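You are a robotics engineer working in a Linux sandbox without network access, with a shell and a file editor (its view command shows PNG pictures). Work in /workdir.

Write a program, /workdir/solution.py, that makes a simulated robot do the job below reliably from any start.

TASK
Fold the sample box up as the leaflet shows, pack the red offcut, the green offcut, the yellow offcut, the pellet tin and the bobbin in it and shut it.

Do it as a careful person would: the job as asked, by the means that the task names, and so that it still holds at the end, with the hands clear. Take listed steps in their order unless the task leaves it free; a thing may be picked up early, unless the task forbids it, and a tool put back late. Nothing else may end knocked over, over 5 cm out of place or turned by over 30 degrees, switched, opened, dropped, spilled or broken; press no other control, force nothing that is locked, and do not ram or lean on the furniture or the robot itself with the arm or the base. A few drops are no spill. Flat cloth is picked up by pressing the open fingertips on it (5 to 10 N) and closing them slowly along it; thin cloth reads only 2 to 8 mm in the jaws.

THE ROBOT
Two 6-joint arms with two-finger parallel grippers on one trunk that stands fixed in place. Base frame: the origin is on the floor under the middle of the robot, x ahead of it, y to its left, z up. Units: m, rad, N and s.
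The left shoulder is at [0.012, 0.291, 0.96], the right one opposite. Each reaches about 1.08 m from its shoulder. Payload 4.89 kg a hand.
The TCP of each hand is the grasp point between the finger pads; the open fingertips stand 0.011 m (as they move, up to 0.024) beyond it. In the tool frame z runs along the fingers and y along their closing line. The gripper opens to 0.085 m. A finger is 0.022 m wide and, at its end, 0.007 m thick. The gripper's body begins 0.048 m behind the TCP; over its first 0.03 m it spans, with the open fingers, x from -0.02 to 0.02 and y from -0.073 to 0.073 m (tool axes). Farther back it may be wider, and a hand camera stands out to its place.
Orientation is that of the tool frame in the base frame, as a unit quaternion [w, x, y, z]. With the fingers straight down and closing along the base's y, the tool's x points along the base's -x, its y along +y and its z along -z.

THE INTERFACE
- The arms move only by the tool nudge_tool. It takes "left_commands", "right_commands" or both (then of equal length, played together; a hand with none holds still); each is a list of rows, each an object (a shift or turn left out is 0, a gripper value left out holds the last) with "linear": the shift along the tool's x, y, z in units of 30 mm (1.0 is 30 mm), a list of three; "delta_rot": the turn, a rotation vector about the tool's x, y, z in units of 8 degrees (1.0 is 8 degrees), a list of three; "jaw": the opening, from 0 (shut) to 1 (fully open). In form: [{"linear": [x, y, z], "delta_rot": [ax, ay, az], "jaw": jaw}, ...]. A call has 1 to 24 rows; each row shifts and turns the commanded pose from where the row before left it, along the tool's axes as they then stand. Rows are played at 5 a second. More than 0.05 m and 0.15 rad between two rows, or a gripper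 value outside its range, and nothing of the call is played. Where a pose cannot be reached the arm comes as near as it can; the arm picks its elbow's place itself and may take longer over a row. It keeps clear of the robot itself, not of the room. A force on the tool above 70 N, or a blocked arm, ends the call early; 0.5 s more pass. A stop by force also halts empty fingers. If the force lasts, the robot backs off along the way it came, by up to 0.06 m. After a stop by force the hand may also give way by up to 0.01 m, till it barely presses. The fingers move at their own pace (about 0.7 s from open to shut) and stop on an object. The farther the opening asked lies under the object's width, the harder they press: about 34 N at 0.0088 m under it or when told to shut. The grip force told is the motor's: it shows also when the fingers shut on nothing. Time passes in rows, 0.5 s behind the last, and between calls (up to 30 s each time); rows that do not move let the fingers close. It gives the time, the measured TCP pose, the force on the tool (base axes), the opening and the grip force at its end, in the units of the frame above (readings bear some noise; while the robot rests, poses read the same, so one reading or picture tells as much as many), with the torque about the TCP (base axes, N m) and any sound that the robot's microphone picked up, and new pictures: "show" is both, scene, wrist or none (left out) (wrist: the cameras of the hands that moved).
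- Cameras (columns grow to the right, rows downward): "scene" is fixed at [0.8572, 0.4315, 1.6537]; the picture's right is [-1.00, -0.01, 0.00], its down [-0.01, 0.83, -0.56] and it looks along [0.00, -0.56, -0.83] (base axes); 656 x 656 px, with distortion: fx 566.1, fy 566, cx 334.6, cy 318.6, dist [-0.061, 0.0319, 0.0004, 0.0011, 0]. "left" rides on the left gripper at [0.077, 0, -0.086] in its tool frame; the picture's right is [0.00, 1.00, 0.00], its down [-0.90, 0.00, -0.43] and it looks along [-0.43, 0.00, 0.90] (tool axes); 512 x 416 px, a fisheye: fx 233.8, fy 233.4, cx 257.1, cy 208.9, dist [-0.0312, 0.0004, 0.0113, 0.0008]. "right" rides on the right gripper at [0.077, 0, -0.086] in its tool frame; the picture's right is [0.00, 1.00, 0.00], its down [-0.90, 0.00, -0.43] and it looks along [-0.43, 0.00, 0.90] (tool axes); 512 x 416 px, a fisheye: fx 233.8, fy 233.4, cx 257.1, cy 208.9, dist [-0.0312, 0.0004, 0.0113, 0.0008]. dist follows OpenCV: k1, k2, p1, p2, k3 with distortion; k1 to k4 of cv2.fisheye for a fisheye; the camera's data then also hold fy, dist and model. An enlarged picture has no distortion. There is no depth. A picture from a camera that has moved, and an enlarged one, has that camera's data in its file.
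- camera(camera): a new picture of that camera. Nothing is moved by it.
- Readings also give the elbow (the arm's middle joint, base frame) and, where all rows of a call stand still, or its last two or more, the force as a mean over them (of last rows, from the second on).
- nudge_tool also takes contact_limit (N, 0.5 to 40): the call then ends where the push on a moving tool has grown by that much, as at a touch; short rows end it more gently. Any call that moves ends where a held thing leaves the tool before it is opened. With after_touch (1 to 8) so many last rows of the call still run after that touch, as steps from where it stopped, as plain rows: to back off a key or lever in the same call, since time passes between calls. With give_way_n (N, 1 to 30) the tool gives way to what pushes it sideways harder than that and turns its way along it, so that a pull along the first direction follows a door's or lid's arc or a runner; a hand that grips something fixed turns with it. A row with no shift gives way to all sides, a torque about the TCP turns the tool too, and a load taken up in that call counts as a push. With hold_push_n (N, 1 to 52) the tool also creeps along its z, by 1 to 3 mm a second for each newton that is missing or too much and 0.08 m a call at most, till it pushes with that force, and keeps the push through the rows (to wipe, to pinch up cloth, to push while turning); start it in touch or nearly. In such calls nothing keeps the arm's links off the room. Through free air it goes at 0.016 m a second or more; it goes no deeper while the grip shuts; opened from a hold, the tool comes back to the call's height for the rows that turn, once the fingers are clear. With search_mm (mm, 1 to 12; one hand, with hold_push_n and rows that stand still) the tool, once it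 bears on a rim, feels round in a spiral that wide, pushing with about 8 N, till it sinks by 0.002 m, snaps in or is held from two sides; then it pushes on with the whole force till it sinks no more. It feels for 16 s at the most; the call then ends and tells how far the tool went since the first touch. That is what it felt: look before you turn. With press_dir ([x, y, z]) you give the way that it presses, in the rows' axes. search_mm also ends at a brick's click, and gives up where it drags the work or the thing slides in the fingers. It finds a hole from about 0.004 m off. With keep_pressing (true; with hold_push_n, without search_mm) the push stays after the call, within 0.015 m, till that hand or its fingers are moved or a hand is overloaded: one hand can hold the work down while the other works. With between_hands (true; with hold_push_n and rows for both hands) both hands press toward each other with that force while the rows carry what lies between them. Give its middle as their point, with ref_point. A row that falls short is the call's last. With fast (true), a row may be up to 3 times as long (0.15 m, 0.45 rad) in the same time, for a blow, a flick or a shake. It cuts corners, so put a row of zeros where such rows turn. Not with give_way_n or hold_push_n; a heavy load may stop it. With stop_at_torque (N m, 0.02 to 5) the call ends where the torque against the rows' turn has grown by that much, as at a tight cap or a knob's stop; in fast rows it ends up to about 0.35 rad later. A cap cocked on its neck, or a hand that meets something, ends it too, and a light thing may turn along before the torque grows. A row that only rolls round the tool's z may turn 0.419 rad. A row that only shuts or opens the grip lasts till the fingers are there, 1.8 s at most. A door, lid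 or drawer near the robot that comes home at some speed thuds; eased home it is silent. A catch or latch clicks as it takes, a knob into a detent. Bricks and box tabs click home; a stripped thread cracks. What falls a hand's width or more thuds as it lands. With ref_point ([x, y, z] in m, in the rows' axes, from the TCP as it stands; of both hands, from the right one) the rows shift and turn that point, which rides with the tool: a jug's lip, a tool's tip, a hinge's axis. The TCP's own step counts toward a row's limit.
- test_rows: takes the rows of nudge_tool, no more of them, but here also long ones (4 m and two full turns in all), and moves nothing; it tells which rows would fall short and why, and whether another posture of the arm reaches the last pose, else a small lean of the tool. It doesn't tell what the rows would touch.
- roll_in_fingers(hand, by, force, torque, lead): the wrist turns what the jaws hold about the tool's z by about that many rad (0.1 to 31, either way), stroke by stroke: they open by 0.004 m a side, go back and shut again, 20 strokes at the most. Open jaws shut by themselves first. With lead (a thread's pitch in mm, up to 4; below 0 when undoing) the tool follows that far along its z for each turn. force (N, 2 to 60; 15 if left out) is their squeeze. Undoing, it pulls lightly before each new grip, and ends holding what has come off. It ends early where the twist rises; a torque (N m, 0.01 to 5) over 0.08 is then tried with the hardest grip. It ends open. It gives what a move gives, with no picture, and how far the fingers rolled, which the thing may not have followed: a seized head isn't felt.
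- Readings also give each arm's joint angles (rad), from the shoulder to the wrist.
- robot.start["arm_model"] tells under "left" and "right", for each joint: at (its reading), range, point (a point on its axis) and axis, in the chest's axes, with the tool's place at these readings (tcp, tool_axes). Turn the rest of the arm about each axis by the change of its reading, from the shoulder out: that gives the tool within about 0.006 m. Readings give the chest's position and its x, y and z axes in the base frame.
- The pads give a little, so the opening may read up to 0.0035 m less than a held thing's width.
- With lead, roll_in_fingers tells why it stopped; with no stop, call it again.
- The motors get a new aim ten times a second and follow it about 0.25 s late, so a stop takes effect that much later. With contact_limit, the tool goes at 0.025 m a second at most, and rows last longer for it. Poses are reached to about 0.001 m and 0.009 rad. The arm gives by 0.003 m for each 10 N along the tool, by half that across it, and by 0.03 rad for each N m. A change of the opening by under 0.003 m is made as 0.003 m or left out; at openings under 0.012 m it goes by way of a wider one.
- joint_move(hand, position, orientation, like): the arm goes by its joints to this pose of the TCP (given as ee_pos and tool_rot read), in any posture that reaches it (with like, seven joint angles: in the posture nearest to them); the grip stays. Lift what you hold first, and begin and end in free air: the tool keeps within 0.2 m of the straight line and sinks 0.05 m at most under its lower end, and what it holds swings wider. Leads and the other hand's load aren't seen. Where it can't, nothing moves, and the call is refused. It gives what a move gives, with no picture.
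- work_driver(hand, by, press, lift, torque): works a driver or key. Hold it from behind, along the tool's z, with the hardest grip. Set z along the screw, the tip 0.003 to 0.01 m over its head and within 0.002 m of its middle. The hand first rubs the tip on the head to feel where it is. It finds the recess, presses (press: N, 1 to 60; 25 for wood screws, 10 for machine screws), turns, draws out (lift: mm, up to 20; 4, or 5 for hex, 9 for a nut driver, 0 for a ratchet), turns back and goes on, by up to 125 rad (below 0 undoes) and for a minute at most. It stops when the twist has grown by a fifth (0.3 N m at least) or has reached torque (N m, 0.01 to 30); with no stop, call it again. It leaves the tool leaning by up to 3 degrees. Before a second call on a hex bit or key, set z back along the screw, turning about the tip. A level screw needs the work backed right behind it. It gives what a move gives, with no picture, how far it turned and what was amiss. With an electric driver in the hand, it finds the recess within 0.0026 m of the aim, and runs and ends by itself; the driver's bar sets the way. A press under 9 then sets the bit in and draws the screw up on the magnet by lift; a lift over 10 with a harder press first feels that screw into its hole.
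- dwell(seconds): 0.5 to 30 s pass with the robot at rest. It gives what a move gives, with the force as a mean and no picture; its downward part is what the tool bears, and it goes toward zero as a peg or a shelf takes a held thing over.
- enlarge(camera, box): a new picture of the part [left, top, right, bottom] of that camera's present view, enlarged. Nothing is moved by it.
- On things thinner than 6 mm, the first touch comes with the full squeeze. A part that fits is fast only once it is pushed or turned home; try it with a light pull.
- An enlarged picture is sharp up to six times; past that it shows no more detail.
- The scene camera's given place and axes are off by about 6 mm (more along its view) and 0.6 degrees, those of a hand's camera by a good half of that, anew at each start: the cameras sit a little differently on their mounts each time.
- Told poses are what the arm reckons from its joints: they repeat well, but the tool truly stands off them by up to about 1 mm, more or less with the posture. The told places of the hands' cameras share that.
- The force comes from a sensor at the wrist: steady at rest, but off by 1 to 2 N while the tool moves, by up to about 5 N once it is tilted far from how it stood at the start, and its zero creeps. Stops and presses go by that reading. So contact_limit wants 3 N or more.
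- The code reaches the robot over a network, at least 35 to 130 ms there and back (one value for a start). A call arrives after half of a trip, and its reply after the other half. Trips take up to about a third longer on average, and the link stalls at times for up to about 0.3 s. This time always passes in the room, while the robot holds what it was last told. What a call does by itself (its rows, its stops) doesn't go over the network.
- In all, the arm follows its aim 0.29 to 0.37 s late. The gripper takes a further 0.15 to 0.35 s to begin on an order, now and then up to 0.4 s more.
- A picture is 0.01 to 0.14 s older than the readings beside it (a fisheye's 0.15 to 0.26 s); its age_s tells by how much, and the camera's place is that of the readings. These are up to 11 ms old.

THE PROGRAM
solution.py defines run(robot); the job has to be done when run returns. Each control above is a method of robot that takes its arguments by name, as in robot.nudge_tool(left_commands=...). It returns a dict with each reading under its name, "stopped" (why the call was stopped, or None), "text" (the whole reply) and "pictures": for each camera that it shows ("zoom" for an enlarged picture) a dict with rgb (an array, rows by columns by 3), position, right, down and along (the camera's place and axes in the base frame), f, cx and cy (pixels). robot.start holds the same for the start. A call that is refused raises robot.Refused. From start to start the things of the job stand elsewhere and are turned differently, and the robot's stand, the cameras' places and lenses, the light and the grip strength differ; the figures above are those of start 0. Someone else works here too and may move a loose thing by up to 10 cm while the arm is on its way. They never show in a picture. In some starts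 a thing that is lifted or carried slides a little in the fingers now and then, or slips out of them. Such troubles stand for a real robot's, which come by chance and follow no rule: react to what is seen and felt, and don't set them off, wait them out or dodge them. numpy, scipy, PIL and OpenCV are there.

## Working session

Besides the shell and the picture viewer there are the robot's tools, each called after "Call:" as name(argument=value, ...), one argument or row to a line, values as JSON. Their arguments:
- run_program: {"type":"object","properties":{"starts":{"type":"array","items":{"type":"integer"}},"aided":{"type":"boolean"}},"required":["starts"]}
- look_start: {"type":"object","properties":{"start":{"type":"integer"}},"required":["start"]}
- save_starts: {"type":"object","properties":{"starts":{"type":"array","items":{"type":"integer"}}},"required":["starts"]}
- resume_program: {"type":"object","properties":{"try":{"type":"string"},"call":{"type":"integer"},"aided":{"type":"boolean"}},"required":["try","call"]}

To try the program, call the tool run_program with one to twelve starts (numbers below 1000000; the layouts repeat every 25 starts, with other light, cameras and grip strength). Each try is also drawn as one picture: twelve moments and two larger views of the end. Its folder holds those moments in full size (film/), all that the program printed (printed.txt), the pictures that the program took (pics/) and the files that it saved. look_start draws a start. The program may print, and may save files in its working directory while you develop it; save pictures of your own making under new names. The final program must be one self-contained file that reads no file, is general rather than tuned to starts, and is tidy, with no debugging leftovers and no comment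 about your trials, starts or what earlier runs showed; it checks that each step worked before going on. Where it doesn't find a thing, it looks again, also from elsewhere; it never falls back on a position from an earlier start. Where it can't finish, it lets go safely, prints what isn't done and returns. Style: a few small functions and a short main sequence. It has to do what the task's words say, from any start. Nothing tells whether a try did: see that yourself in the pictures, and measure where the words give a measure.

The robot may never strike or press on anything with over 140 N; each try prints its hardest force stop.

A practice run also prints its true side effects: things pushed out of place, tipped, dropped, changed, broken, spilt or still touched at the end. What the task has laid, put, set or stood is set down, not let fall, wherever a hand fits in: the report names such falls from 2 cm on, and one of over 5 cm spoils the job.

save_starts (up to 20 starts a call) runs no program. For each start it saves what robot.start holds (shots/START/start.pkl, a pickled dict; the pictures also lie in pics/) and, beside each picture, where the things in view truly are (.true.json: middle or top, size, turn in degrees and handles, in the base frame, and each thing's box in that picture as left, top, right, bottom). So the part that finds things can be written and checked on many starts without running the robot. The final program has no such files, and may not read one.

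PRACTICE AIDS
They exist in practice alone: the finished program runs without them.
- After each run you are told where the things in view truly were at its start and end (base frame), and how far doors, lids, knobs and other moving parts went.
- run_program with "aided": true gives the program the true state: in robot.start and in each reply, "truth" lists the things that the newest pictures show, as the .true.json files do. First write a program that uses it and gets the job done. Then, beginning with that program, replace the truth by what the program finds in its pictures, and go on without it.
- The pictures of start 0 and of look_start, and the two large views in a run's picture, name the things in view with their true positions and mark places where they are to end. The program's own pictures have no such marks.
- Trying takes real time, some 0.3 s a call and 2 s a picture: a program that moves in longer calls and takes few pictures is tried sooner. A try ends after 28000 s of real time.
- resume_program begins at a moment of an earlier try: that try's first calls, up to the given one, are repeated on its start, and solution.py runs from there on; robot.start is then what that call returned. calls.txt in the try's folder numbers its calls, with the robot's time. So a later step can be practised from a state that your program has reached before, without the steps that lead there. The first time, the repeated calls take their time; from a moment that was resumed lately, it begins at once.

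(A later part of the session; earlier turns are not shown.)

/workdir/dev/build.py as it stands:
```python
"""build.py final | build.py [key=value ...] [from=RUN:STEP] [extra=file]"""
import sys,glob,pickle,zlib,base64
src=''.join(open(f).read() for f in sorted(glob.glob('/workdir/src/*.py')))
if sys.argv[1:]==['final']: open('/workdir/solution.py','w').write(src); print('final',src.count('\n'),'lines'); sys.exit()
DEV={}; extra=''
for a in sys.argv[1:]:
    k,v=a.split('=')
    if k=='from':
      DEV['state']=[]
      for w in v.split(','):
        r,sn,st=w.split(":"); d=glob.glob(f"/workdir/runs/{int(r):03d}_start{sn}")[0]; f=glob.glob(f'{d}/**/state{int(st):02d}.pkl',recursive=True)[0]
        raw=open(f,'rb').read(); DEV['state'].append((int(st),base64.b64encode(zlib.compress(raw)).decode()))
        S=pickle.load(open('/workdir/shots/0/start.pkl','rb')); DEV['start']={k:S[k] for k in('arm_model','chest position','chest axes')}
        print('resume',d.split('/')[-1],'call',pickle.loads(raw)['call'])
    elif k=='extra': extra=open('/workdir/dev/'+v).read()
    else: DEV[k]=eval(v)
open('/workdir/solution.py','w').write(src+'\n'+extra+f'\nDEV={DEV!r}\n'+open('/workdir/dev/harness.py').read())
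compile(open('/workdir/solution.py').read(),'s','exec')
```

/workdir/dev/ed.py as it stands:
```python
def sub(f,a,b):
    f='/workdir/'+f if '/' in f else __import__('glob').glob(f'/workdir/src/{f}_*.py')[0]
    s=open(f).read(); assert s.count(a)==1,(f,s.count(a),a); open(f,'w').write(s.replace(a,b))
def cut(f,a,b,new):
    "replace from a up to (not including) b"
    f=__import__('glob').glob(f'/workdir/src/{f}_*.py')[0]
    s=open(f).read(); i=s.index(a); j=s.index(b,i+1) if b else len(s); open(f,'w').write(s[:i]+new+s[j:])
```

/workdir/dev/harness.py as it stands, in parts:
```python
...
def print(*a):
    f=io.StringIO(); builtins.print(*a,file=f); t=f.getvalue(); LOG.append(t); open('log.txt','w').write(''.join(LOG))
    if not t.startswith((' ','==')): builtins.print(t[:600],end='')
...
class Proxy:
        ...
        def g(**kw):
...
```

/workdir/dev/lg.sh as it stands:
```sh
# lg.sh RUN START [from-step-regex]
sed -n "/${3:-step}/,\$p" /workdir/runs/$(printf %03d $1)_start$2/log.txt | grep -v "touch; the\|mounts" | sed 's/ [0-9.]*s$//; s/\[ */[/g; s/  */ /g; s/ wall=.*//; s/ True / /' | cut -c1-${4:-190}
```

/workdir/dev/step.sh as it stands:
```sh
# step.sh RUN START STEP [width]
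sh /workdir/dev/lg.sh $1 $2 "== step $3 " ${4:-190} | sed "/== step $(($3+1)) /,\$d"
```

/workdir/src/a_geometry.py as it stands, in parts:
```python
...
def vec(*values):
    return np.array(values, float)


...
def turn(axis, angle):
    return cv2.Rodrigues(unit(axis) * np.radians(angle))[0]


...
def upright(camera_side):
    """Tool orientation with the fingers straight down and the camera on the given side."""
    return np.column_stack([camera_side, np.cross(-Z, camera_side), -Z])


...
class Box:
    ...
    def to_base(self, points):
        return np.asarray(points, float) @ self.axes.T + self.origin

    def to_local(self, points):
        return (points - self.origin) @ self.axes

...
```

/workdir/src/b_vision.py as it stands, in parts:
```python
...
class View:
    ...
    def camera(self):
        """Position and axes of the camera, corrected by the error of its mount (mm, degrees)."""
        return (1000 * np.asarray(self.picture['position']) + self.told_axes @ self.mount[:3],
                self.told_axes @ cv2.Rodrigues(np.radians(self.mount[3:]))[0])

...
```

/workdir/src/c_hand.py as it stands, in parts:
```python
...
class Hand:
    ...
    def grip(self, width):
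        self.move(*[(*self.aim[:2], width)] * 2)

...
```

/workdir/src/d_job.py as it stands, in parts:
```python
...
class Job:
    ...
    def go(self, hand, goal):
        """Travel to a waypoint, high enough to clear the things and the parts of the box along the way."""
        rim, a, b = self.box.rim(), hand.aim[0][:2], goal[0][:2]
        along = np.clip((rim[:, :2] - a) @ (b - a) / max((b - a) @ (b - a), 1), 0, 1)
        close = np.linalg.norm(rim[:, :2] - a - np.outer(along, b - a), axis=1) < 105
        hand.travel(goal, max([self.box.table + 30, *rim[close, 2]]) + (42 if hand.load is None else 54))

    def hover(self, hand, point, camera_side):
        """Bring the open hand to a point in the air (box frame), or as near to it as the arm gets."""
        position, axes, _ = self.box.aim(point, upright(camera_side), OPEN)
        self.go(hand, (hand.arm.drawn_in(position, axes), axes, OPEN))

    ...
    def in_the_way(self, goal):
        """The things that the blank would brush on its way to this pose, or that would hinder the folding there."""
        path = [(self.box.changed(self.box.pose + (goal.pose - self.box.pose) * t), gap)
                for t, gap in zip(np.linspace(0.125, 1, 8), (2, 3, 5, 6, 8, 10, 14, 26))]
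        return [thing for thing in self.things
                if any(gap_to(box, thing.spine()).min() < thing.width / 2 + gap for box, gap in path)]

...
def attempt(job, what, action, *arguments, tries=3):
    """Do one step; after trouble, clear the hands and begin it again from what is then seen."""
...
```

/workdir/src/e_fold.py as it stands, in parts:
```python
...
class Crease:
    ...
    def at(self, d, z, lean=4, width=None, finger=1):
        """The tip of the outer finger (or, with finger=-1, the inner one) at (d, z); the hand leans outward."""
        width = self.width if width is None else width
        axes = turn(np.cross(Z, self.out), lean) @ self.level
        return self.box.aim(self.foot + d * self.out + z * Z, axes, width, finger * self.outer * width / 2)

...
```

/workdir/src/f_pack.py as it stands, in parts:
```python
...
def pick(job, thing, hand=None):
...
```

```bash
cd /workdir && for s in 12 17; do echo "--- $s"; sh dev/lg.sh 83 $s "step 1" 170 | sed '/== step 3/,$d'; done; for s in 12 17 16 50 13 37; do grep mounts runs/083_start$s/log.txt; done
```

```text
--- 12
== step 1 finding the box call 0 t=0
 [3] look l False [780. 0. 0.] err [32.6 209. 22.7] mis 1.811 (114, 0.5) 
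 [4] look r [750.2 -209.5 -23.1] err [2.8 -0.5 -0.4] mis 0.007 (231, 1.0) 
 [6] look r [749.4 -209.9 -23.2] err [2. -0.9 -0.4] mis 0.004 (200, 0.93) 
== step 2 making room call 22 t=37
 red offcut 0.11 [650.8 -468.5 740. ] -58 err [-2.2 21.5] 22
 red offcut 0.89 [653.1 -490.5 740. ] -81 err [0.1 -0.5] -1
 green offcut 0.89 [932.5 -315.1 740. ] 67 err [-1.5 -0.1] 1
 green offcut 0.97 [935.4 -316.3 740. ] 66 err [1.4 -1.3] -0
 yellow offcut 0.78 [794. -508.1 740. ] -24 err [-2. 2.9] -1
 yellow offcut 0.87 [796.1 -512.8 740. ] -23 err [0.1 -1.8] -0
 pellet tin 1.15 [903. -479.6 740. ] 0 err [-1. -1.6] 
 pellet tin 0.94 [906.1 -481.3 740. ] 0 err [2.1 -3.3] 
 bobbin 0.92 [747.7 309.7 740. ] 0 err [-3.3 -1.3] 
 bobbin 0.83 [750.3 306.7 740. ] 0 err [-0.7 -4.3] 
 [29] look r [748.8 -208.4 -23. ] err [1.4 0.6 -0.2] mis 0.005 (215, 0.99) 
 [37] look r [699.2 -84.7 -3.9] err [0.9 1. -0.1] mis 0.001 (177, 0.99) 
 [45] look r [690.9 -80.9 -0.5] err [1.1 0.7 -0.1] mis 0.001 (183, 0.99) 
 grasp left head -1 lean 0 roll 0 open 66 depth 4.0
 bobbin 0.90 [749.6 311.1 740. ] 0 err [-1.4 0.1] 
 grasp left head -1 lean 0 roll 0 open 66 depth 4.0
 grasp right head -1 lean 0 roll 0 open 66 depth 4.0
 bobbin 0.93 [661.9 -129.6 743. ] 0 err [0.9 1.4] 
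 grasp right head -1 lean 0 roll 0 open 66 depth 4.0
--- 17
== step 1 finding the box call 0 t=0
 [3] look l [765.1 225.1 32.8] err [3.2 2.4 -0.2] mis 0.001 (108, 0.46) 
 [6] look l False [765.1 225.1 32.8] err [3.1 2.3 -0.2] mis 0.005 (76, 0.38) 
== step 2 making room call 22 t=37
 red offcut 0.84 [944.1 -149.7 740.2] -35 err [0.1 -0.7] -0
 red offcut 0.94 [943.2 -148.7 740.2] -34 err [-0.8 0.3] 1
 green offcut 0.92 [697.4 -12. 740.2] -47 err [0.4 0. ] 0
 green offcut 0.96 [696.8 -12.6 740.2] -47 err [-0.2 -0.6] 0
 yellow offcut 0.82 [916.4 -27.5 740.2] -11 err [0.4 0.5] 1
 yellow offcut 0.87 [914.8 -27.7 740.2] -12 err [-1.2 0.3] 0
 pellet tin 0.81 [820.6 -35.6 740.2] 0 err [2.6 -1.6] 
 pellet tin 0.89 [820.2 -34.9 740.2] 0 err [2.2 -0.9] 
 bobbin 0.93 [843.5 662.6 740.2] 0 err [-4.5 -0.4] 
 bobbin 0.61 [844.2 656.7 740.2] 0 err [-3.8 -6.3] 
 grasp right head -47 lean 0 roll 0 open 44 depth 7.0
 green offcut 0.98 [697.3 -12.2 740.2] -47 err [0.3 -0.2] 0
 grasp right head -47 lean 0 roll 0 open 44 depth 7.0
 grasp right head 363 lean 0 roll 0 open 64 depth 4.0
 pellet tin 0.88 [819.4 -34.2 740.2] 0 err [1.4 -0.2] 
 grasp right head 363 lean 0 roll 0 open 64 depth 4.0
 [50] look r [762.3 223. 33.1] err [0.2 0.3 0.1] mis 0.001 (138, 0.99) 
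 [59] look r [718.7 84.1 6.2] err [0.5 0.7 0.1] mis 0.003 (141, 0.98) 
 [67] look r [706. 83. 3.6] err [0.3 0.3 0. ] mis 0.002 (141, 0.99) 
 [75] look r [699.7 81.9 2.2] err [0.5 0.3 0.2] mis 0.001 (140, 0.97) 
 grasp left head 2 lean 0 roll 0 open 66 depth 4.0
 bobbin 0.94 [846.6 663.9 740.2] 0 err [-1.4 0.9] 
 grasp left head 2 lean 0 roll 0 open 66 depth 4.0
 grasp right head 2 lean 0 roll 0 open 66 depth 4.0
 bobbin 0.94 [671.1 30.4 743.2] 0 err [-0.9 0.4] 
 grasp right head 2 lean 0 roll 0 open 66 depth 4.0
 mounts [ 4.7  1.9 -7.2 -0.1 -0.  -0. ] [ 2.  -0.6 -1.8  0.  -0.1 -0.3] table 740.0 edge 588.0
 mounts [-4.7  0.7 -6.4 -0.1  0.1 -0.3] [ 1.9  3.5 -8.3 -0.3  0.  -0.3] table 740.2 edge 588.0
 mounts [ 1.6 -1.5 -3.5  0.   0.3 -0.1] [ 2.1  0.  -8.4  0.3  0.   0.2] table 739.7 edge 592.0
 mounts [ 4.3  1.2  2.4 -0.1 -0.2 -0.3] [-0.6 -0.9 -0.7 -0.1  0.3 -0. ] table 739.9 edge 688.0
 mounts [-1.8 -0.4 -9.1  0.2  0.5  0.1] [-1.7  0.9 -4.1 -0.   0.  -0.4] table 739.9 edge 588.0
 mounts [ 3.7 -1.2 -3.5 -0.   0.  -0.3] [-1.4  0.9 -3.   0.1 -0.1  0.2] table 738.8 edge 588.0
```

View /workdir/runs/083_start17/film.png

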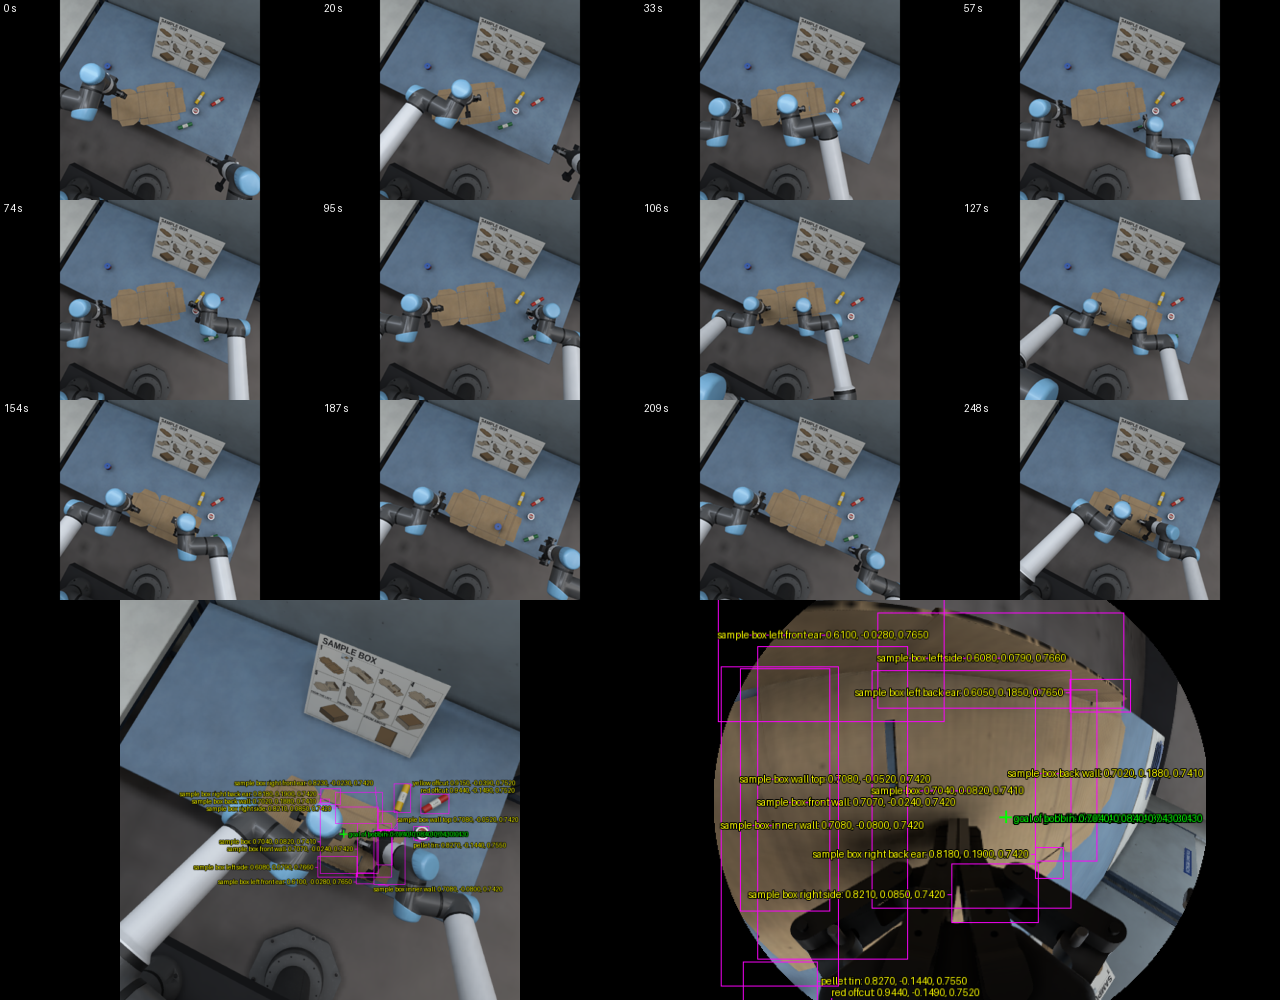

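```bash
cd /workdir && python3 - <<'E'
exec(open('/workdir/dev/ed.py').read())
sub('d',"(2, 3, 5, 6, 8, 10, 14, 26)","(2, 5, 9, 13, 16, 18, 21, 26)")
E
python3 dev/build.py
```

```text
(no output)
```

Call:
run_program(
  starts=[12,17,16,25,42,41],
  aided=true,
)

```text
start 12: the program ran to its end; ended at 762 s after 352 calls; force stops 0; side effects: none; picture: runs/084_start12/film.png
truly, at the start (base frame, m): sample box middle [0.747, -0.209, 0.741], turned -23.0 degrees; red offcut middle [0.653, -0.49, 0.752], turned -80.0 degrees; sample box inside top [0.748, -0.207, 0.743], turned -23.0 degrees; green offcut middle [0.934, -0.315, 0.752], turned 66.0 degrees; yellow offcut middle [0.796, -0.511, 0.752], turned 157.0 degrees; pellet tin middle [0.904, -0.478, 0.755], turned 21.0 degrees; bobbin middle [0.751, 0.311, 0.755], turned -46.0 degrees; sample box inner wall middle [0.685, -0.358, 0.741], turned to 0.0 degrees (shut 90.0, open 0.0); sample box left back ear middle [0.681, -0.067, 0.741], turned to 0.0 degrees (shut 90.0, open 0.0); sample box wall top middle [0.695, -0.333, 0.741], turned to -0.0 degrees (shut 90.0, open 0.0); sample box left lid wing middle [0.731, 0.026, 0.741], turned to 0.0 degrees (shut 90.0, open 0.0); sample box front wall middle [0.706, -0.307, 0.741], turned to -0.0 degrees (shut 90.0, open 0.0); sample box left side middle [0.64, -0.164, 0.741], turned to 0.0 degrees (shut 90.0, open 0.0); sample box left front ear middle [0.599, -0.263, 0.741], turned to -0.0 degrees (shut 90.0, open 0.0); sample box right front ear middle [0.813, -0.353, 0.741], turned to -0.0 degrees (shut 90.0, open 0.0); sample box back wall middle [0.788, -0.111, 0.741], turned to -0.0 degrees (shut 90.0, open 0.0)
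truly, at the end (base frame, m): sample box inside top [0.698, -0.097, 0.743], turned 0.0 degrees; sample box lid middle [0.698, -0.092, 0.787], turned to 93.9 degrees (shut 90.0, open 0.0); sample box wall top middle [0.697, -0.177, 0.79], turned to 94.6 degrees (shut 90.0, open 0.0); sample box right side middle [0.789, -0.099, 0.766], turned to 89.7 degrees (shut 90.0, open 0.0); sample box back wall middle [0.698, -0.016, 0.766], turned to 88.5 degrees (shut 90.0, open 0.0); sample box inner wall middle [0.697, -0.173, 0.766], turned to 84.6 degrees (shut 90.0, open 0.0); sample box front wall middle [0.697, -0.18, 0.766], turned to 89.4 degrees (shut 90.0, open 0.0); sample box left lid wing middle [0.614, -0.094, 0.768], turned to 98.8 degrees (shut 90.0, open 0.0); sample box left side middle [0.606, -0.098, 0.766], turned to 89.7 degrees (shut 90.0, open 0.0); leaflet middle [1.079, -0.111, 0.873], turned -91.0 degrees
truly, parts that move: sample box inner wall turns from 90 (shut) to 0 (open) degrees: 0 at the start, 0 to 108.8 on the way, 84.6 at the end; sample box left back ear turns from 90 (shut) to 0 (open) degrees: 0 at the start, -5.2 to 172.1 on the way, 93.8 at the end; sample box wall top turns from 90 (shut) to 0 (open) degrees: -0 at the start, -0 to 97.5 on the way, 94.6 at the end; sample box left lid wing turns from 90 (shut) to 0 (open) degrees: 0 at the start, 0 to 172 on the way, 98.8 at the end; sample box front wall turns from 90 (shut) to 0 (open) degrees: -0 at the start, -0.1 to 90.5 on the way, 89.4 at the end; sample box left side turns from 90 (shut) to 0 (open) degrees: 0 at the start, 0 to 137.1 on the way, 89.7 at the end; sample box left front ear turns from 90 (shut) to 0 (open) degrees: -0 at the start, -5.2 to 158.2 on the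 way, 89.6 at the end; sample box right front ear turns from 90 (shut) to 0 (open) degrees: -0 at the start, -3.7 to 155.8 on the way, 89.6 at the end
packing the bobbin: the bobbin is not in the fingers
The box is folded, packed and shut.
end step 23 t=762 wall=1309

start 17: the program ran to its end; ended at 831 s after 371 calls; force stops 0; side effects: none; picture: runs/084_start17/film.png
truly, at the start (base frame, m): sample box middle [0.762, 0.223, 0.741], turned 33.0 degrees; red offcut middle [0.944, -0.149, 0.752], turned -35.0 degrees; sample box inside top [0.761, 0.224, 0.743], turned 33.0 degrees; green offcut middle [0.697, -0.012, 0.752], turned -47.0 degrees; yellow offcut middle [0.916, -0.028, 0.752], turned -12.0 degrees; pellet tin middle [0.818, -0.034, 0.755], turned 91.0 degrees; bobbin middle [0.848, 0.663, 0.755], turned -40.0 degrees; sample box lid middle [0.649, 0.397, 0.741], turned to -0.0 degrees (shut 90.0, open 0.0); sample box right lid wing middle [0.736, 0.457, 0.741], turned to 0.0 degrees (shut 90.0, open 0.0); sample box back wall middle [0.704, 0.312, 0.741], turned to -0.0 degrees (shut 90.0, open 0.0); sample box lid flap middle [0.597, 0.477, 0.741], turned to 0.0 degrees (shut 90.0, open 0.0); sample box right back ear middle [0.802, 0.375, 0.741], turned to 0.0 degrees (shut 90.0, open 0.0); sample box left lid wing middle [0.559, 0.342, 0.741], turned to 0.0 degrees (shut 90.0, open 0.0); sample box left back ear middle [0.607, 0.248, 0.741], turned to 0.0 degrees (shut 90.0, open 0.0); sample box right side middle [0.859, 0.286, 0.741], turned to 0.0 degrees (shut 90.0, open 0.0); sample box left side middle [0.665, 0.159, 0.741], turned to 0.0 degrees (shut 90.0, open 0.0)
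truly, at the end (base frame, m): sample box middle [0.709, 0.097, 0.741], turned 1.0 degrees; sample box inside top [0.709, 0.098, 0.743], turned 1.0 degrees; sample box lid middle [0.709, 0.103, 0.787], turned to 93.6 degrees (shut 90.0, open 0.0); sample box wall top middle [0.711, 0.018, 0.79], turned to 94.6 degrees (shut 90.0, open 0.0); sample box right side middle [0.8, 0.099, 0.766], turned to 89.8 degrees (shut 90.0, open 0.0); sample box back wall middle [0.707, 0.179, 0.766], turned to 88.7 degrees (shut 90.0, open 0.0); sample box inner wall middle [0.711, 0.022, 0.766], turned to 84.5 degrees (shut 90.0, open 0.0); sample box lid flap middle [0.71, 0.026, 0.764], turned to 86.3 degrees (shut 90.0, open 0.0); sample box front wall middle [0.711, 0.015, 0.766], turned to 89.4 degrees (shut 90.0, open 0.0); sample box left side middle [0.617, 0.094, 0.766], turned to 89.7 degrees (shut 90.0, open 0.0); leaflet middle [1.156, 0.202, 0.873], turned -89.0 degrees
truly, parts that move: sample box lid turns from 90 (shut) to 0 (open) degrees: -0 at the start, -0.6 to 93.6 on the way, 93.6 at the end; sample box right lid wing turns from 90 (shut) to 0 (open) degrees: 0 at the start, 0 to 172 on the way, 99 at the end; sample box back wall turns from 90 (shut) to 0 (open) degrees: -0 at the start, -0 to 90.7 on the way, 88.7 at the end; sample box lid flap turns from 90 (shut) to 0 (open) degrees: 0 at the start, 0 to 103.8 on the way, 86.3 at the end; sample box right back ear turns from 90 (shut) to 0 (open) degrees: 0 at the start, -6.9 to 172 on the way, 95.3 at the end; sample box left lid wing turns from 90 (shut) to 0 (open) degrees: 0 at the start, 0 to 172 on the way, 99 at the end; sample box left back ear turns from 90 (shut) to 0 (open) degrees: 0 at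 the start, -5.2 to 172 on the way, 95.2 at the end; sample box right side turns from 90 (shut) to 0 (open) degrees: 0 at the start, 0 to 137.9 on the way, 89.8 at the end
The box is folded, packed and shut.
end step 23 t=831 wall=1402

start 16: the program ran to its end; ended at 772 s after 342 calls; force stops 0; side effects: none; picture: runs/084_start16/film.png
truly, at the start (base frame, m): sample box middle [0.709, -0.141, 0.741], turned -6.0 degrees; red offcut middle [0.837, -0.331, 0.752], turned 8.0 degrees; sample box inside top [0.709, -0.14, 0.743], turned -6.0 degrees; green offcut middle [0.727, -0.418, 0.752], turned 85.0 degrees; yellow offcut middle [1.048, -0.189, 0.752], turned 84.0 degrees; pellet tin middle [0.946, -0.252, 0.755], turned -2.0 degrees; bobbin middle [0.693, 0.316, 0.755], turned 144.0 degrees; sample box left lid wing middle [0.624, 0.078, 0.741], turned to 0.0 degrees (shut 90.0, open 0.0); sample box lid flap middle [0.738, 0.161, 0.741], turned to 0.0 degrees (shut 90.0, open 0.0); sample box inner wall middle [0.694, -0.302, 0.741], turned to 0.0 degrees (shut 90.0, open 0.0); sample box lid middle [0.729, 0.065, 0.741], turned to 0.0 degrees (shut 90.0, open 0.0); sample box wall top middle [0.696, -0.275, 0.741], turned to -0.0 degrees (shut 90.0, open 0.0); sample box front wall middle [0.699, -0.247, 0.741], turned to -0.0 degrees (shut 90.0, open 0.0); sample box left front ear middle [0.583, -0.237, 0.741], turned to -0.0 degrees (shut 90.0, open 0.0); sample box left back ear middle [0.604, -0.025, 0.741], turned to 0.0 degrees (shut 90.0, open 0.0); sample box back wall middle [0.719, -0.036, 0.741], turned to -0.0 degrees (shut 90.0, open 0.0)
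truly, at the end (base frame, m): sample box middle [0.72, -0.118, 0.741], turned 4.0 degrees; sample box inside top [0.72, -0.117, 0.743], turned 4.0 degrees; sample box lid middle [0.719, -0.112, 0.788], turned to 93.5 degrees (shut 90.0, open 0.0); sample box wall top middle [0.725, -0.197, 0.79], turned to 92.9 degrees (shut 90.0, open 0.0); sample box right side middle [0.811, -0.112, 0.766], turned to 89.6 degrees (shut 90.0, open 0.0); sample box back wall middle [0.714, -0.036, 0.766], turned to 88.4 degrees (shut 90.0, open 0.0); sample box lid flap middle [0.725, -0.189, 0.765], turned to 86.3 degrees (shut 90.0, open 0.0); sample box inner wall middle [0.725, -0.193, 0.766], turned to 86.2 degrees (shut 90.0, open 0.0); sample box front wall middle [0.726, -0.2, 0.766], turned to 89.4 degrees (shut 90.0, open 0.0); sample box left lid wing middle [0.636, -0.121, 0.769], turned to 98.9 degrees (shut 90.0, open 0.0); sample box left side middle [0.628, -0.125, 0.766], turned to 89.6 degrees (shut 90.0, open 0.0); leaflet middle [1.092, 0.108, 0.873], turned -83.0 degrees
truly, parts that move: sample box left lid wing turns from 90 (shut) to 0 (open) degrees: 0 at the start, 0 to 172 on the way, 98.9 at the end; sample box lid flap turns from 90 (shut) to 0 (open) degrees: 0 at the start, 0 to 104.4 on the way, 86.3 at the end; sample box inner wall turns from 90 (shut) to 0 (open) degrees: 0 at the start, 0 to 108.9 on the way, 86.2 at the end; sample box lid turns from 90 (shut) to 0 (open) degrees: 0 at the start, -0.6 to 93.5 on the way, 93.5 at the end; sample box wall top turns from 90 (shut) to 0 (open) degrees: -0 at the start, -0 to 97.3 on the way, 92.9 at the end; sample box front wall turns from 90 (shut) to 0 (open) degrees: -0 at the start, -0.1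 to 90.5 on the way, 89.4 at the end; sample box left front ear turns from 90 (shut) to 0 (open) degrees: -0 at the start, -5.5 to 155.8 on the way, 89.6 at the end; sample box left back ear turns from 90 (shut) to 0 (open) degrees: 0 at the start, -5.5 to 172.1 on the way, 94 at the end
The box is folded, packed and shut.
end step 23 t=772 wall=1306

start 25: the program ran to its end; ended at 814 s after 353 calls; force stops 0; side effects: none; picture: runs/084_start25/film.png
truly, at the start (base frame, m): sample box middle [0.822, -0.17, 0.741], turned 11.0 degrees; red offcut middle [0.888, -0.499, 0.752], turned -105.0 degrees; sample box inside top [0.822, -0.168, 0.743], turned 11.0 degrees; green offcut middle [0.738, -0.536, 0.752], turned 127.0 degrees; yellow offcut middle [0.955, -0.389, 0.752], turned -10.0 degrees; pellet tin middle [1.047, -0.397, 0.755], turned 80.0 degrees; bobbin middle [0.948, 0.23, 0.755], turned 84.0 degrees; sample box left lid wing middle [0.677, 0.015, 0.741], turned to 0.0 degrees (shut 90.0, open 0.0); sample box lid flap middle [0.762, 0.128, 0.741], turned to 0.0 degrees (shut 90.0, open 0.0); sample box left back ear middle [0.688, -0.089, 0.741], turned to 0.0 degrees (shut 90.0, open 0.0); sample box lid middle [0.781, 0.033, 0.741], turned to -0.0 degrees (shut 90.0, open 0.0); sample box back wall middle [0.801, -0.066, 0.741], turned to -0.0 degrees (shut 90.0, open 0.0); sample box left front ear middle [0.73, -0.298, 0.741], turned to -0.0 degrees (shut 90.0, open 0.0); sample box right lid wing middle [0.884, 0.057, 0.741], turned to 0.0 degrees (shut 90.0, open 0.0); sample box left side middle [0.708, -0.193, 0.741], turned to 0.0 degrees (shut 90.0, open 0.0)
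truly, at the end (base frame, m): sample box inside top [0.768, -0.048, 0.743], turned 1.0 degrees; sample box lid middle [0.768, -0.044, 0.787], turned to 93.5 degrees (shut 90.0, open 0.0); sample box wall top middle [0.769, -0.129, 0.79], turned to 94.0 degrees (shut 90.0, open 0.0); sample box right side middle [0.859, -0.049, 0.766], turned to 89.7 degrees (shut 90.0, open 0.0); sample box back wall middle [0.766, 0.032, 0.766], turned to 88.9 degrees (shut 90.0, open 0.0); sample box inner wall middle [0.769, -0.125, 0.766], turned to 85.1 degrees (shut 90.0, open 0.0); sample box front wall middle [0.769, -0.132, 0.766], turned to 89.4 degrees (shut 90.0, open 0.0); sample box left lid wing middle [0.684, -0.048, 0.769], turned to 99.1 degrees (shut 90.0, open 0.0); sample box left side middle [0.676, -0.052, 0.766], turned to 89.8 degrees (shut 90.0, open 0.0)
truly, parts that move: sample box left lid wing turns from 90 (shut) to 0 (open) degrees: 0 at the start, 0 to 172 on the way, 99.1 at the end; sample box lid flap turns from 90 (shut) to 0 (open) degrees: 0 at the start, 0 to 109.5 on the way, 86.5 at the end; sample box left back ear turns from 90 (shut) to 0 (open) degrees: 0 at the start, -5.8 to 172.1 on the way, 95.8 at the end; sample box lid turns from 90 (shut) to 0 (open) degrees: -0 at the start, -0.6 to 93.5 on the way, 93.5 at the end; sample box back wall turns from 90 (shut) to 0 (open) degrees: -0 at the start, -0 to 90.8 on the way, 88.9 at the end; sample box left front ear turns from 90 (shut) to 0 (open) degrees: -0 at the start, -5.8 to 158.8 on the way, 89.6 at the end; sample box right lid wing turns from 90 (shut) to 0 (open) degrees: 0 at the start, 0 to 172 on the way, 99 at the end; sample box left side turns from 90 (shut) to 0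 (open) degrees: 0 at the start, 0 to 137.4 on the way, 89.8 at the end
packing the pellet tin: right hand stopped in row 3 (right hand): the held thing left the tool; the commanded pose is now the measured one
The box is folded, packed and shut.
end step 23 t=814 wall=1361

start 42: the program ran to its end; ended at 870 s after 387 calls; force stops 0; side effects: none; picture: runs/084_start42/film.png
truly, at the start (base frame, m): sample box middle [0.762, 0.223, 0.741], turned 33.0 degrees; red offcut middle [0.944, -0.149, 0.752], turned -35.0 degrees; sample box inside top [0.761, 0.224, 0.743], turned 33.0 degrees; green offcut middle [0.697, -0.012, 0.752], turned -47.0 degrees; yellow offcut middle [0.916, -0.028, 0.752], turned -12.0 degrees; pellet tin middle [0.818, -0.034, 0.755], turned 91.0 degrees; bobbin middle [0.848, 0.663, 0.755], turned -40.0 degrees; sample box lid middle [0.649, 0.397, 0.741], turned to -0.0 degrees (shut 90.0, open 0.0); sample box right lid wing middle [0.736, 0.457, 0.741], turned to 0.0 degrees (shut 90.0, open 0.0); sample box back wall middle [0.704, 0.312, 0.741], turned to -0.0 degrees (shut 90.0, open 0.0); sample box lid flap middle [0.597, 0.477, 0.741], turned to 0.0 degrees (shut 90.0, open 0.0); sample box left lid wing middle [0.559, 0.342, 0.741], turned to 0.0 degrees (shut 90.0, open 0.0); sample box right back ear middle [0.802, 0.375, 0.741], turned to 0.0 degrees (shut 90.0, open 0.0); sample box left back ear middle [0.607, 0.248, 0.741], turned to 0.0 degrees (shut 90.0, open 0.0); sample box right side middle [0.859, 0.286, 0.741], turned to 0.0 degrees (shut 90.0, open 0.0); sample box left side middle [0.665, 0.159, 0.741], turned to 0.0 degrees (shut 90.0, open 0.0)
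truly, at the end (base frame, m): sample box middle [0.708, 0.087, 0.741], turned 3.0 degrees; sample box inside top [0.708, 0.089, 0.743], turned 3.0 degrees; sample box lid middle [0.708, 0.094, 0.787], turned to 94.0 degrees (shut 90.0, open 0.0); sample box wall top middle [0.712, 0.009, 0.79], turned to 94.5 degrees (shut 90.0, open 0.0); sample box right side middle [0.8, 0.092, 0.766], turned to 89.7 degrees (shut 90.0, open 0.0); sample box back wall middle [0.704, 0.17, 0.766], turned to 88.4 degrees (shut 90.0, open 0.0); sample box inner wall middle [0.712, 0.013, 0.766], turned to 84.7 degrees (shut 90.0, open 0.0); sample box lid flap middle [0.712, 0.017, 0.764], turned to 85.9 degrees (shut 90.0, open 0.0); sample box front wall middle [0.712, 0.006, 0.766], turned to 89.5 degrees (shut 90.0, open 0.0); sample box left lid wing middle [0.624, 0.088, 0.768], turned to 98.8 degrees (shut 90.0, open 0.0); sample box left side middle [0.617, 0.083, 0.766], turned to 89.7 degrees (shut 90.0, open 0.0); leaflet middle [1.156, 0.202, 0.873], turned -89.0 degrees
truly, parts that move: sample box lid turns from 90 (shut) to 0 (open) degrees: -0 at the start, -0.6 to 94 on the way, 94 at the end; sample box right lid wing turns from 90 (shut) to 0 (open) degrees: 0 at the start, 0 to 172 on the way, 98.9 at the end; sample box back wall turns from 90 (shut) to 0 (open) degrees: -0 at the start, -0 to 90.7 on the way, 88.4 at the end; sample box lid flap turns from 90 (shut) to 0 (open) degrees: 0 at the start, 0 to 107.7 on the way, 85.9 at the end; sample box left lid wing turns from 90 (shut) to 0 (open) degrees: 0 at the start, 0 to 172 on the way, 98.8 at the end; sample box right back ear turns from 90 (shut) to 0 (open) degrees: 0 at the start, -4.7 to 172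 on the way, 93.9 at the end; sample box left back ear turns from 90 (shut) to 0 (open) degrees: 0 at the start, -6.6 to 172.1 on the way, 93.9 at the end; sample box right side turns from 90 (shut) to 0 (open) degrees: 0 at the start, 0 to 136.8 on the way, 89.7 at the end
The box is folded, packed and shut.
end step 23 t=870 wall=1352

start 41: the program ran to its end; ended at 803 s after 354 calls; force stops 0; side effects: none; picture: runs/084_start41/film.png
truly, at the start (base frame, m): sample box middle [0.709, -0.142, 0.741], turned -6.0 degrees; red offcut middle [0.837, -0.331, 0.752], turned 8.0 degrees; sample box inside top [0.709, -0.14, 0.743], turned -6.0 degrees; green offcut middle [0.727, -0.418, 0.752], turned 85.0 degrees; yellow offcut middle [1.048, -0.189, 0.752], turned 84.0 degrees; pellet tin middle [0.946, -0.252, 0.755], turned -2.0 degrees; bobbin middle [0.693, 0.316, 0.755], turned 144.0 degrees; sample box left lid wing middle [0.624, 0.078, 0.741], turned to 0.0 degrees (shut 90.0, open 0.0); sample box lid flap middle [0.738, 0.161, 0.741], turned to 0.0 degrees (shut 90.0, open 0.0); sample box inner wall middle [0.694, -0.302, 0.741], turned to 0.0 degrees (shut 90.0, open 0.0); sample box wall top middle [0.696, -0.275, 0.741], turned to -0.0 degrees (shut 90.0, open 0.0); sample box lid middle [0.729, 0.065, 0.741], turned to 0.0 degrees (shut 90.0, open 0.0); sample box left back ear middle [0.604, -0.025, 0.741], turned to 0.0 degrees (shut 90.0, open 0.0); sample box front wall middle [0.699, -0.247, 0.741], turned to -0.0 degrees (shut 90.0, open 0.0); sample box left front ear middle [0.583, -0.237, 0.741], turned to -0.0 degrees (shut 90.0, open 0.0); sample box right front ear middle [0.814, -0.26, 0.741],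 turned to -0.0 degrees (shut 90.0, open 0.0)
truly, at the end (base frame, m): sample box middle [0.722, -0.08, 0.741], turned 8.0 degrees; sample box inside top [0.721, -0.078, 0.743], turned 8.0 degrees; sample box lid middle [0.721, -0.074, 0.788], turned to 93.6 degrees (shut 90.0, open 0.0); sample box wall top middle [0.732, -0.158, 0.79], turned to 92.7 degrees (shut 90.0, open 0.0); sample box right side middle [0.812, -0.068, 0.766], turned to 89.6 degrees (shut 90.0, open 0.0); sample box back wall middle [0.711, 0.002, 0.766], turned to 88.4 degrees (shut 90.0, open 0.0); sample box inner wall middle [0.732, -0.154, 0.766], turned to 86.5 degrees (shut 90.0, open 0.0); sample box front wall middle [0.733, -0.161, 0.766], turned to 89.4 degrees (shut 90.0, open 0.0); sample box left lid wing middle [0.638, -0.087, 0.769], turned to 98.9 degrees (shut 90.0, open 0.0); sample box left side middle [0.631, -0.092, 0.766], turned to 89.6 degrees (shut 90.0, open 0.0); leaflet middle [1.092, 0.108, 0.873], turned -83.0 degrees
truly, parts that move: sample box left lid wing turns from 90 (shut) to 0 (open) degrees: 0 at the start, 0 to 172 on the way, 98.9 at the end; sample box lid flap turns from 90 (shut) to 0 (open) degrees: 0 at the start, 0 to 107.2 on the way, 86.3 at the end; sample box inner wall turns from 90 (shut) to 0 (open) degrees: 0 at the start, 0 to 108.5 on the way, 86.5 at the end; sample box wall top turns from 90 (shut) to 0 (open) degrees: -0 at the start, -0 to 97.4 on the way, 92.7 at the end; sample box lid turns from 90 (shut) to 0 (open) degrees: 0 at the start, -0.6 to 93.6 on the way, 93.6 at the end; sample box left back ear turns from 90 (shut) to 0 (open) degrees: 0 at the start, -4.4 to 172.1 on the way, 93.9 at the end; sample box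 front wall turns from 90 (shut) to 0 (open) degrees: -0 at the start, -0.1 to 90.5 on the way, 89.4 at the end; sample box left front ear turns from 90 (shut) to 0 (open) degrees: -0 at the start, -4.4 to 156.9 on the way, 89.6 at the end
packing the bobbin: right hand stopped in row 5 (right hand): the held thing left the tool; the commanded pose is now the measured one
The box is folded, packed and shut.
end step 23 t=803 wall=1278
```

```bash
cd /workdir && rm -rf dev/keep/src_v3 && cp -r src dev/keep/src_v3 && grep -h "== step 2[01]" runs/084_start*/log.txt && python3 - <<'E'
import pickle,glob
V=pickle.load(open('/workdir/runs/084_start41/views.pkl','rb'))
for n,c,T in V['log'][::-1]:
    t=[x for x in T or [] if x['name'] in('pellet tin','bobbin')]
    if len(t)==2: print(n,c,t); break
E
sh dev/step.sh 84 41 21; sh dev/step.sh 84 25 20; sh dev/step.sh 84 12 21
```

```text
== step 20 packing the pellet tin call 297 t=648 wall=1130
== step 21 packing the bobbin call 309 t=672 wall=1166
== step 20 packing the pellet tin call 297 t=674 wall=1150
== step 21 packing the bobbin call 309 t=697 wall=1184
== step 20 packing the pellet tin call 326 t=732 wall=1242
== step 21 packing the bobbin call 338 t=756 wall=1274
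== step 20 packing the pellet tin call 287 t=670 wall=1146
== step 21 packing the bobbin call 320 t=737 wall=1227
== step 20 packing the pellet tin call 298 t=684 wall=1098
== step 21 packing the bobbin call 312 t=709 wall=1135
== step 20 packing the pellet tin call 342 t=771 wall=1205
== step 21 packing the bobbin call 354 t=794 wall=1235
354 left [{'name': 'pellet tin', 'centre': [0.777, -0.105, 0.758], 'size': [0.044, 0.044, 0.03], 'yaw': -2.0, 'tilt': 0, 'foot_top_z': [0.743, 0.773]}, {'name': 'bobbin', 'centre': [0.77, -0.042, 0.758], 'size': [0.046, 0.046, 0.03], 'yaw': 137.0, 'tilt': 0, 'foot_top_z': [0.743, 0.773]}]
== step 21 packing the bobbin call 312 t=709
 [312] look r [720.9 -75.8 6.9] err [-0.3 0. -0.9] mis 0.000 (134, 0.85) bw=33 flap=56/60
 red offcut 0.98 [691.8 -33.1 742.8] 8 err [-0.2 0.9] -1
 green offcut 0.98 [696.1 -70.6 742.8] 7 err [0.1 0.4] -1
 yellow offcut 0.99 [699.1 -115.1 742.8] 7 err [0.1 -0.1] -0
 pellet tin 0.93 [776.6 -100.2 742.8] 0 err [-0.4 -0.2] 
 grasp right head 7 lean 0 roll 0 open 66 depth 4.0
 bobbin 0.94 [655.1 -362.9 739.8] 0 err [-1.9 1.1] 
 grasp right head 7 lean 0 roll 0 open 66 depth 4.0
 [319] stop: stopped in row 5 (right hand): the held thing left the tool; the commanded pose is now the
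packing the bobbin: right hand stopped in row 5 (right hand): the held thing left the tool; the commanded pose is now the measured one
 [322] look r [721.4 -75.8 6.9] err [0.2 -0. -0.9] mis 0.000 (139, 0.83) bw=33 flap=55/60
 red offcut 0.98 [692.3 -33.1 742.8] 8 err [0.3 0.9] -1
 green offcut 0.97 [696.5 -70.7 742.8] 7 err [0.5 0.3] -1
 yellow offcut 0.99 [699.6 -115.2 742.8] 6 err [0.6 -0.2] -1
 pellet tin 0.93 [777.2 -100.3 742.8] 0 err [0.2 -0.3] 
 grasp right head 7 lean 0 roll 0 open 66 depth 4.0
 bobbin 0.93 [656.3 -372.4 739.8] 0 err [-0.7 0.6] 
 grasp right head 7 lean 0 roll 0 open 66 depth 4.0
 [334] look r [721.2 -76. 6.9] err [-0.1 -0.2 -0.9] mis 0.000 (143, 0.86) bw=33 flap=55/60
 red offcut 1.00 [692.6 -33.2 742.8] 8 err [0.6 0.8] -1
 green offcut 0.98 [696.6 -70.7 742.8] 7 err [0.6 0.3] -1
 yellow offcut 0.99 [699.4 -115.2 742.8] 6 err [0.4 -0.2] -1
 pellet tin 0.91 [777.1 -100.9 742.8] 0 err [0.1 0.1] 
 bobbin 0.96 [770.6 -37.9 742.8] 0 err [0.6 0.1] 
== step 20 packing the pellet tin call 287 t=670
 [287] look r [767.4 -44.9 0.9] err [0.8 -0.3 -0. ] mis 0.000 (137, 0.9) bw=34 flap=62/61
 red offcut 0.99 [741.4 -0.4 742.1] 2 err [0.4 0.6] -0
 green offcut 0.97 [741.4 -38.5 742.1] 2 err [0.4 -0.5] 0
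 yellow offcut 0.99 [742.2 -81.3 742.1] 0 err [0.2 -0.3] -1
 grasp right head 1 lean 24 roll 0 open 64 depth 4.0
 pellet tin 0.93 [1048.4 -396.4 739.1] 0 err [1.4 0.6] 
 grasp right head 1 lean 24 roll 0 open 64 depth 4.0
 grasp right head 1 lean 0 roll 0 open 64 depth 4.0
 pellet tin 0.92 [879.7 -418.6 739.1] 0 err [0.7 0.4] 
 grasp right head 1 lean 0 roll 0 open 64 depth 4.0
 [303] stop: stopped in row 3 (right hand): the held thing left the tool; the commanded pose is now the
packing the pellet tin: right hand stopped in row 3 (right hand): the held thing left the tool; the commanded pose is now the measured one
 [308] look r [767.3 -45.4 0.8] err [0.6 -0.8 -0.1] mis 0.000 (138, 0.89) bw=34 flap=61/61
 red offcut 1.00 [741.3 -0.7 742.1] 2 err [0.3 0.3] -0
 green offcut 0.96 [741.3 -38.9 742.1] 2 err [0.3 -0.9] 0
 yellow offcut 0.98 [742.2 -81.8 742.1] 0 err [0.2 -0.8] -1
 grasp right head 1 lean 0 roll 0 open 64 depth 4.0
 pellet tin 0.90 [879.9 -412.5 739.1] 0 err [0.9 0.5] 
 grasp right head 1 lean 0 roll 0 open 64 depth 4.0
 [320] look r [767.2 -45. 0.9] err [0.5 -0.3 -0. ] mis 0.000 (128, 0.92) bw=34 flap=62/61
 red offcut 0.99 [741. -0.4 742.1] 2 err [-0. 0.6] -0
 green offcut 0.97 [741. -38.6 742.1] 2 err [0. -0.6] 0
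 yellow offcut 0.99 [742.2 -81.4 742.1] 1 err [0.2 -0.4] -0
 pellet tin 0.89 [820.5 -75.1 742.1] 0 err [1.5 -0.1] 
== step 21 packing the bobbin call 309 t=672
 [309] look r [698.5 -93.1 -1.4] err [0.9 0.3 -0.4] mis 0.000 (142, 0.88) bw=33 flap=52/59
 red offcut 0.93 [674.5 -47.8 743. ] -1 err [0.5 1.2] -0
 green offcut 0.97 [672.5 -83.5 743. ] -2 err [0.5 1.5] -1
 yellow offcut 0.99 [673.1 -128.7 743. ] -2 err [1.1 0.3] -1
 pellet tin 0.93 [751. -125.8 743. ] 0 err [2. 0.2] 
 grasp right head -1 lean 0 roll 0 open 66 depth 4.0
 bobbin 0.93 [799.3 -423.2 740. ] 0 err [-0.7 0.8] 
 grasp right head -1 lean 0 roll 0 open 66 depth 4.0
packing the bobbin: the bobbin is not in the fingers
 [318] look r [698.5 -93.1 -1.5] err [0.9 0.3 -0.5] mis 0.000 (133, 0.85) bw=33 flap=51/59
 red offcut 0.95 [674.4 -48.1 743. ] -2 err [0.4 0.9] -1
 green offcut 0.98 [672.5 -83.6 743. ] -1 err [0.5 1.4] -0
 yellow offcut 1.00 [672.9 -128.8 743. ] -1 err [0.9 0.2] -0
 pellet tin 0.94 [750.7 -125.8 743. ] 0 err [1.7 0.2] 
 grasp right head -2 lean 0 roll 0 open 66 depth 4.0
 bobbin 0.84 [754. -380. 740.] 0 err [1. -2.] 
 grasp right head -2 lean 0 roll 0 open 66 depth 4.0
 bobbin 0.93 [752. -376.7 740. ] 0 err [-1. 1.3] 
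 grasp right head -2 lean 0 roll 0 open 66 depth 4.0
 [332] look r [698.7 -93.1 -1.5] err [1.1 0.3 -0.5] mis 0.000 (137, 0.84) bw=33 flap=52/59
 red offcut 0.94 [674.9 -48. 743. ] -2 err [0.9 1. ] -1
 green offcut 0.97 [672.7 -83.5 743. ] -1 err [0.7 1.5] -0
 yellow offcut 1.00 [673.1 -128.7 743. ] -1 err [1.1 0.3] -0
 pellet tin 0.91 [750.9 -125.7 743. ] 0 err [1.9 0.3] 
 bobbin 0.96 [753.2 -61.7 743. ] 0 err [1.2 0.3] 
```

```bash
cd /workdir && cat > dev/x90.py <<'E'
def truth_of(job,hand,thing):
    T=[t for t in hand.robot.camera(camera=hand.name).get('truth') or [] if t['name']==thing.name]
    return T[0] if T else None
def drop_at(job,thing,x,y):
    hand=pick(job,thing); g=hand.load
    axes=job.box.axes@turn(Y,-g.lean)@upright(-X)
    job.go(hand,g.at(job.box.to_base((x,y,84)),0,axes=axes))
    hand.load=None; hand.grip(70); hand.grip(70)
    job.hover(hand,(x,y,150),-X)
    t=truth_of(job,hand,thing)
    print('drop',thing.name,x,y,'->',t and (job.box.to_local(1000*np.array(t['centre'])),t['tilt'],t['yaw']))
    return t
def pack_things(job):
    attempt(job,'packing the pellet tin',experiment,tries=1)
    raise Done
def experiment(job):
    for thing in job.things[3:]:
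        for y in (-96,-88,-82,-76,-70,-62,-100,-92,-85,-79):
            t=drop_at(job,thing,45,y)
            if t is None or t['tilt']>8:
                if t:
                    p=job.box.to_local(1000*np.array(t['centre']))
                    for d,side in (((0,0,100),-X),((0,0,100),-Y),((0,-60,200),-X)):
                        job.hover(job.right,vec(p[0],p[1],0)+d,side); print(truth_of(job,job.right,thing))
                break
            thing.foot=vec(*(1000*np.array(t['centre'][:2])),job.box.table)
E
python3 dev/build.py extra=x90.py from=84:17:20,84:42:20
```

```text
resume 084_start17 call 326
resume 084_start42 call 342
```

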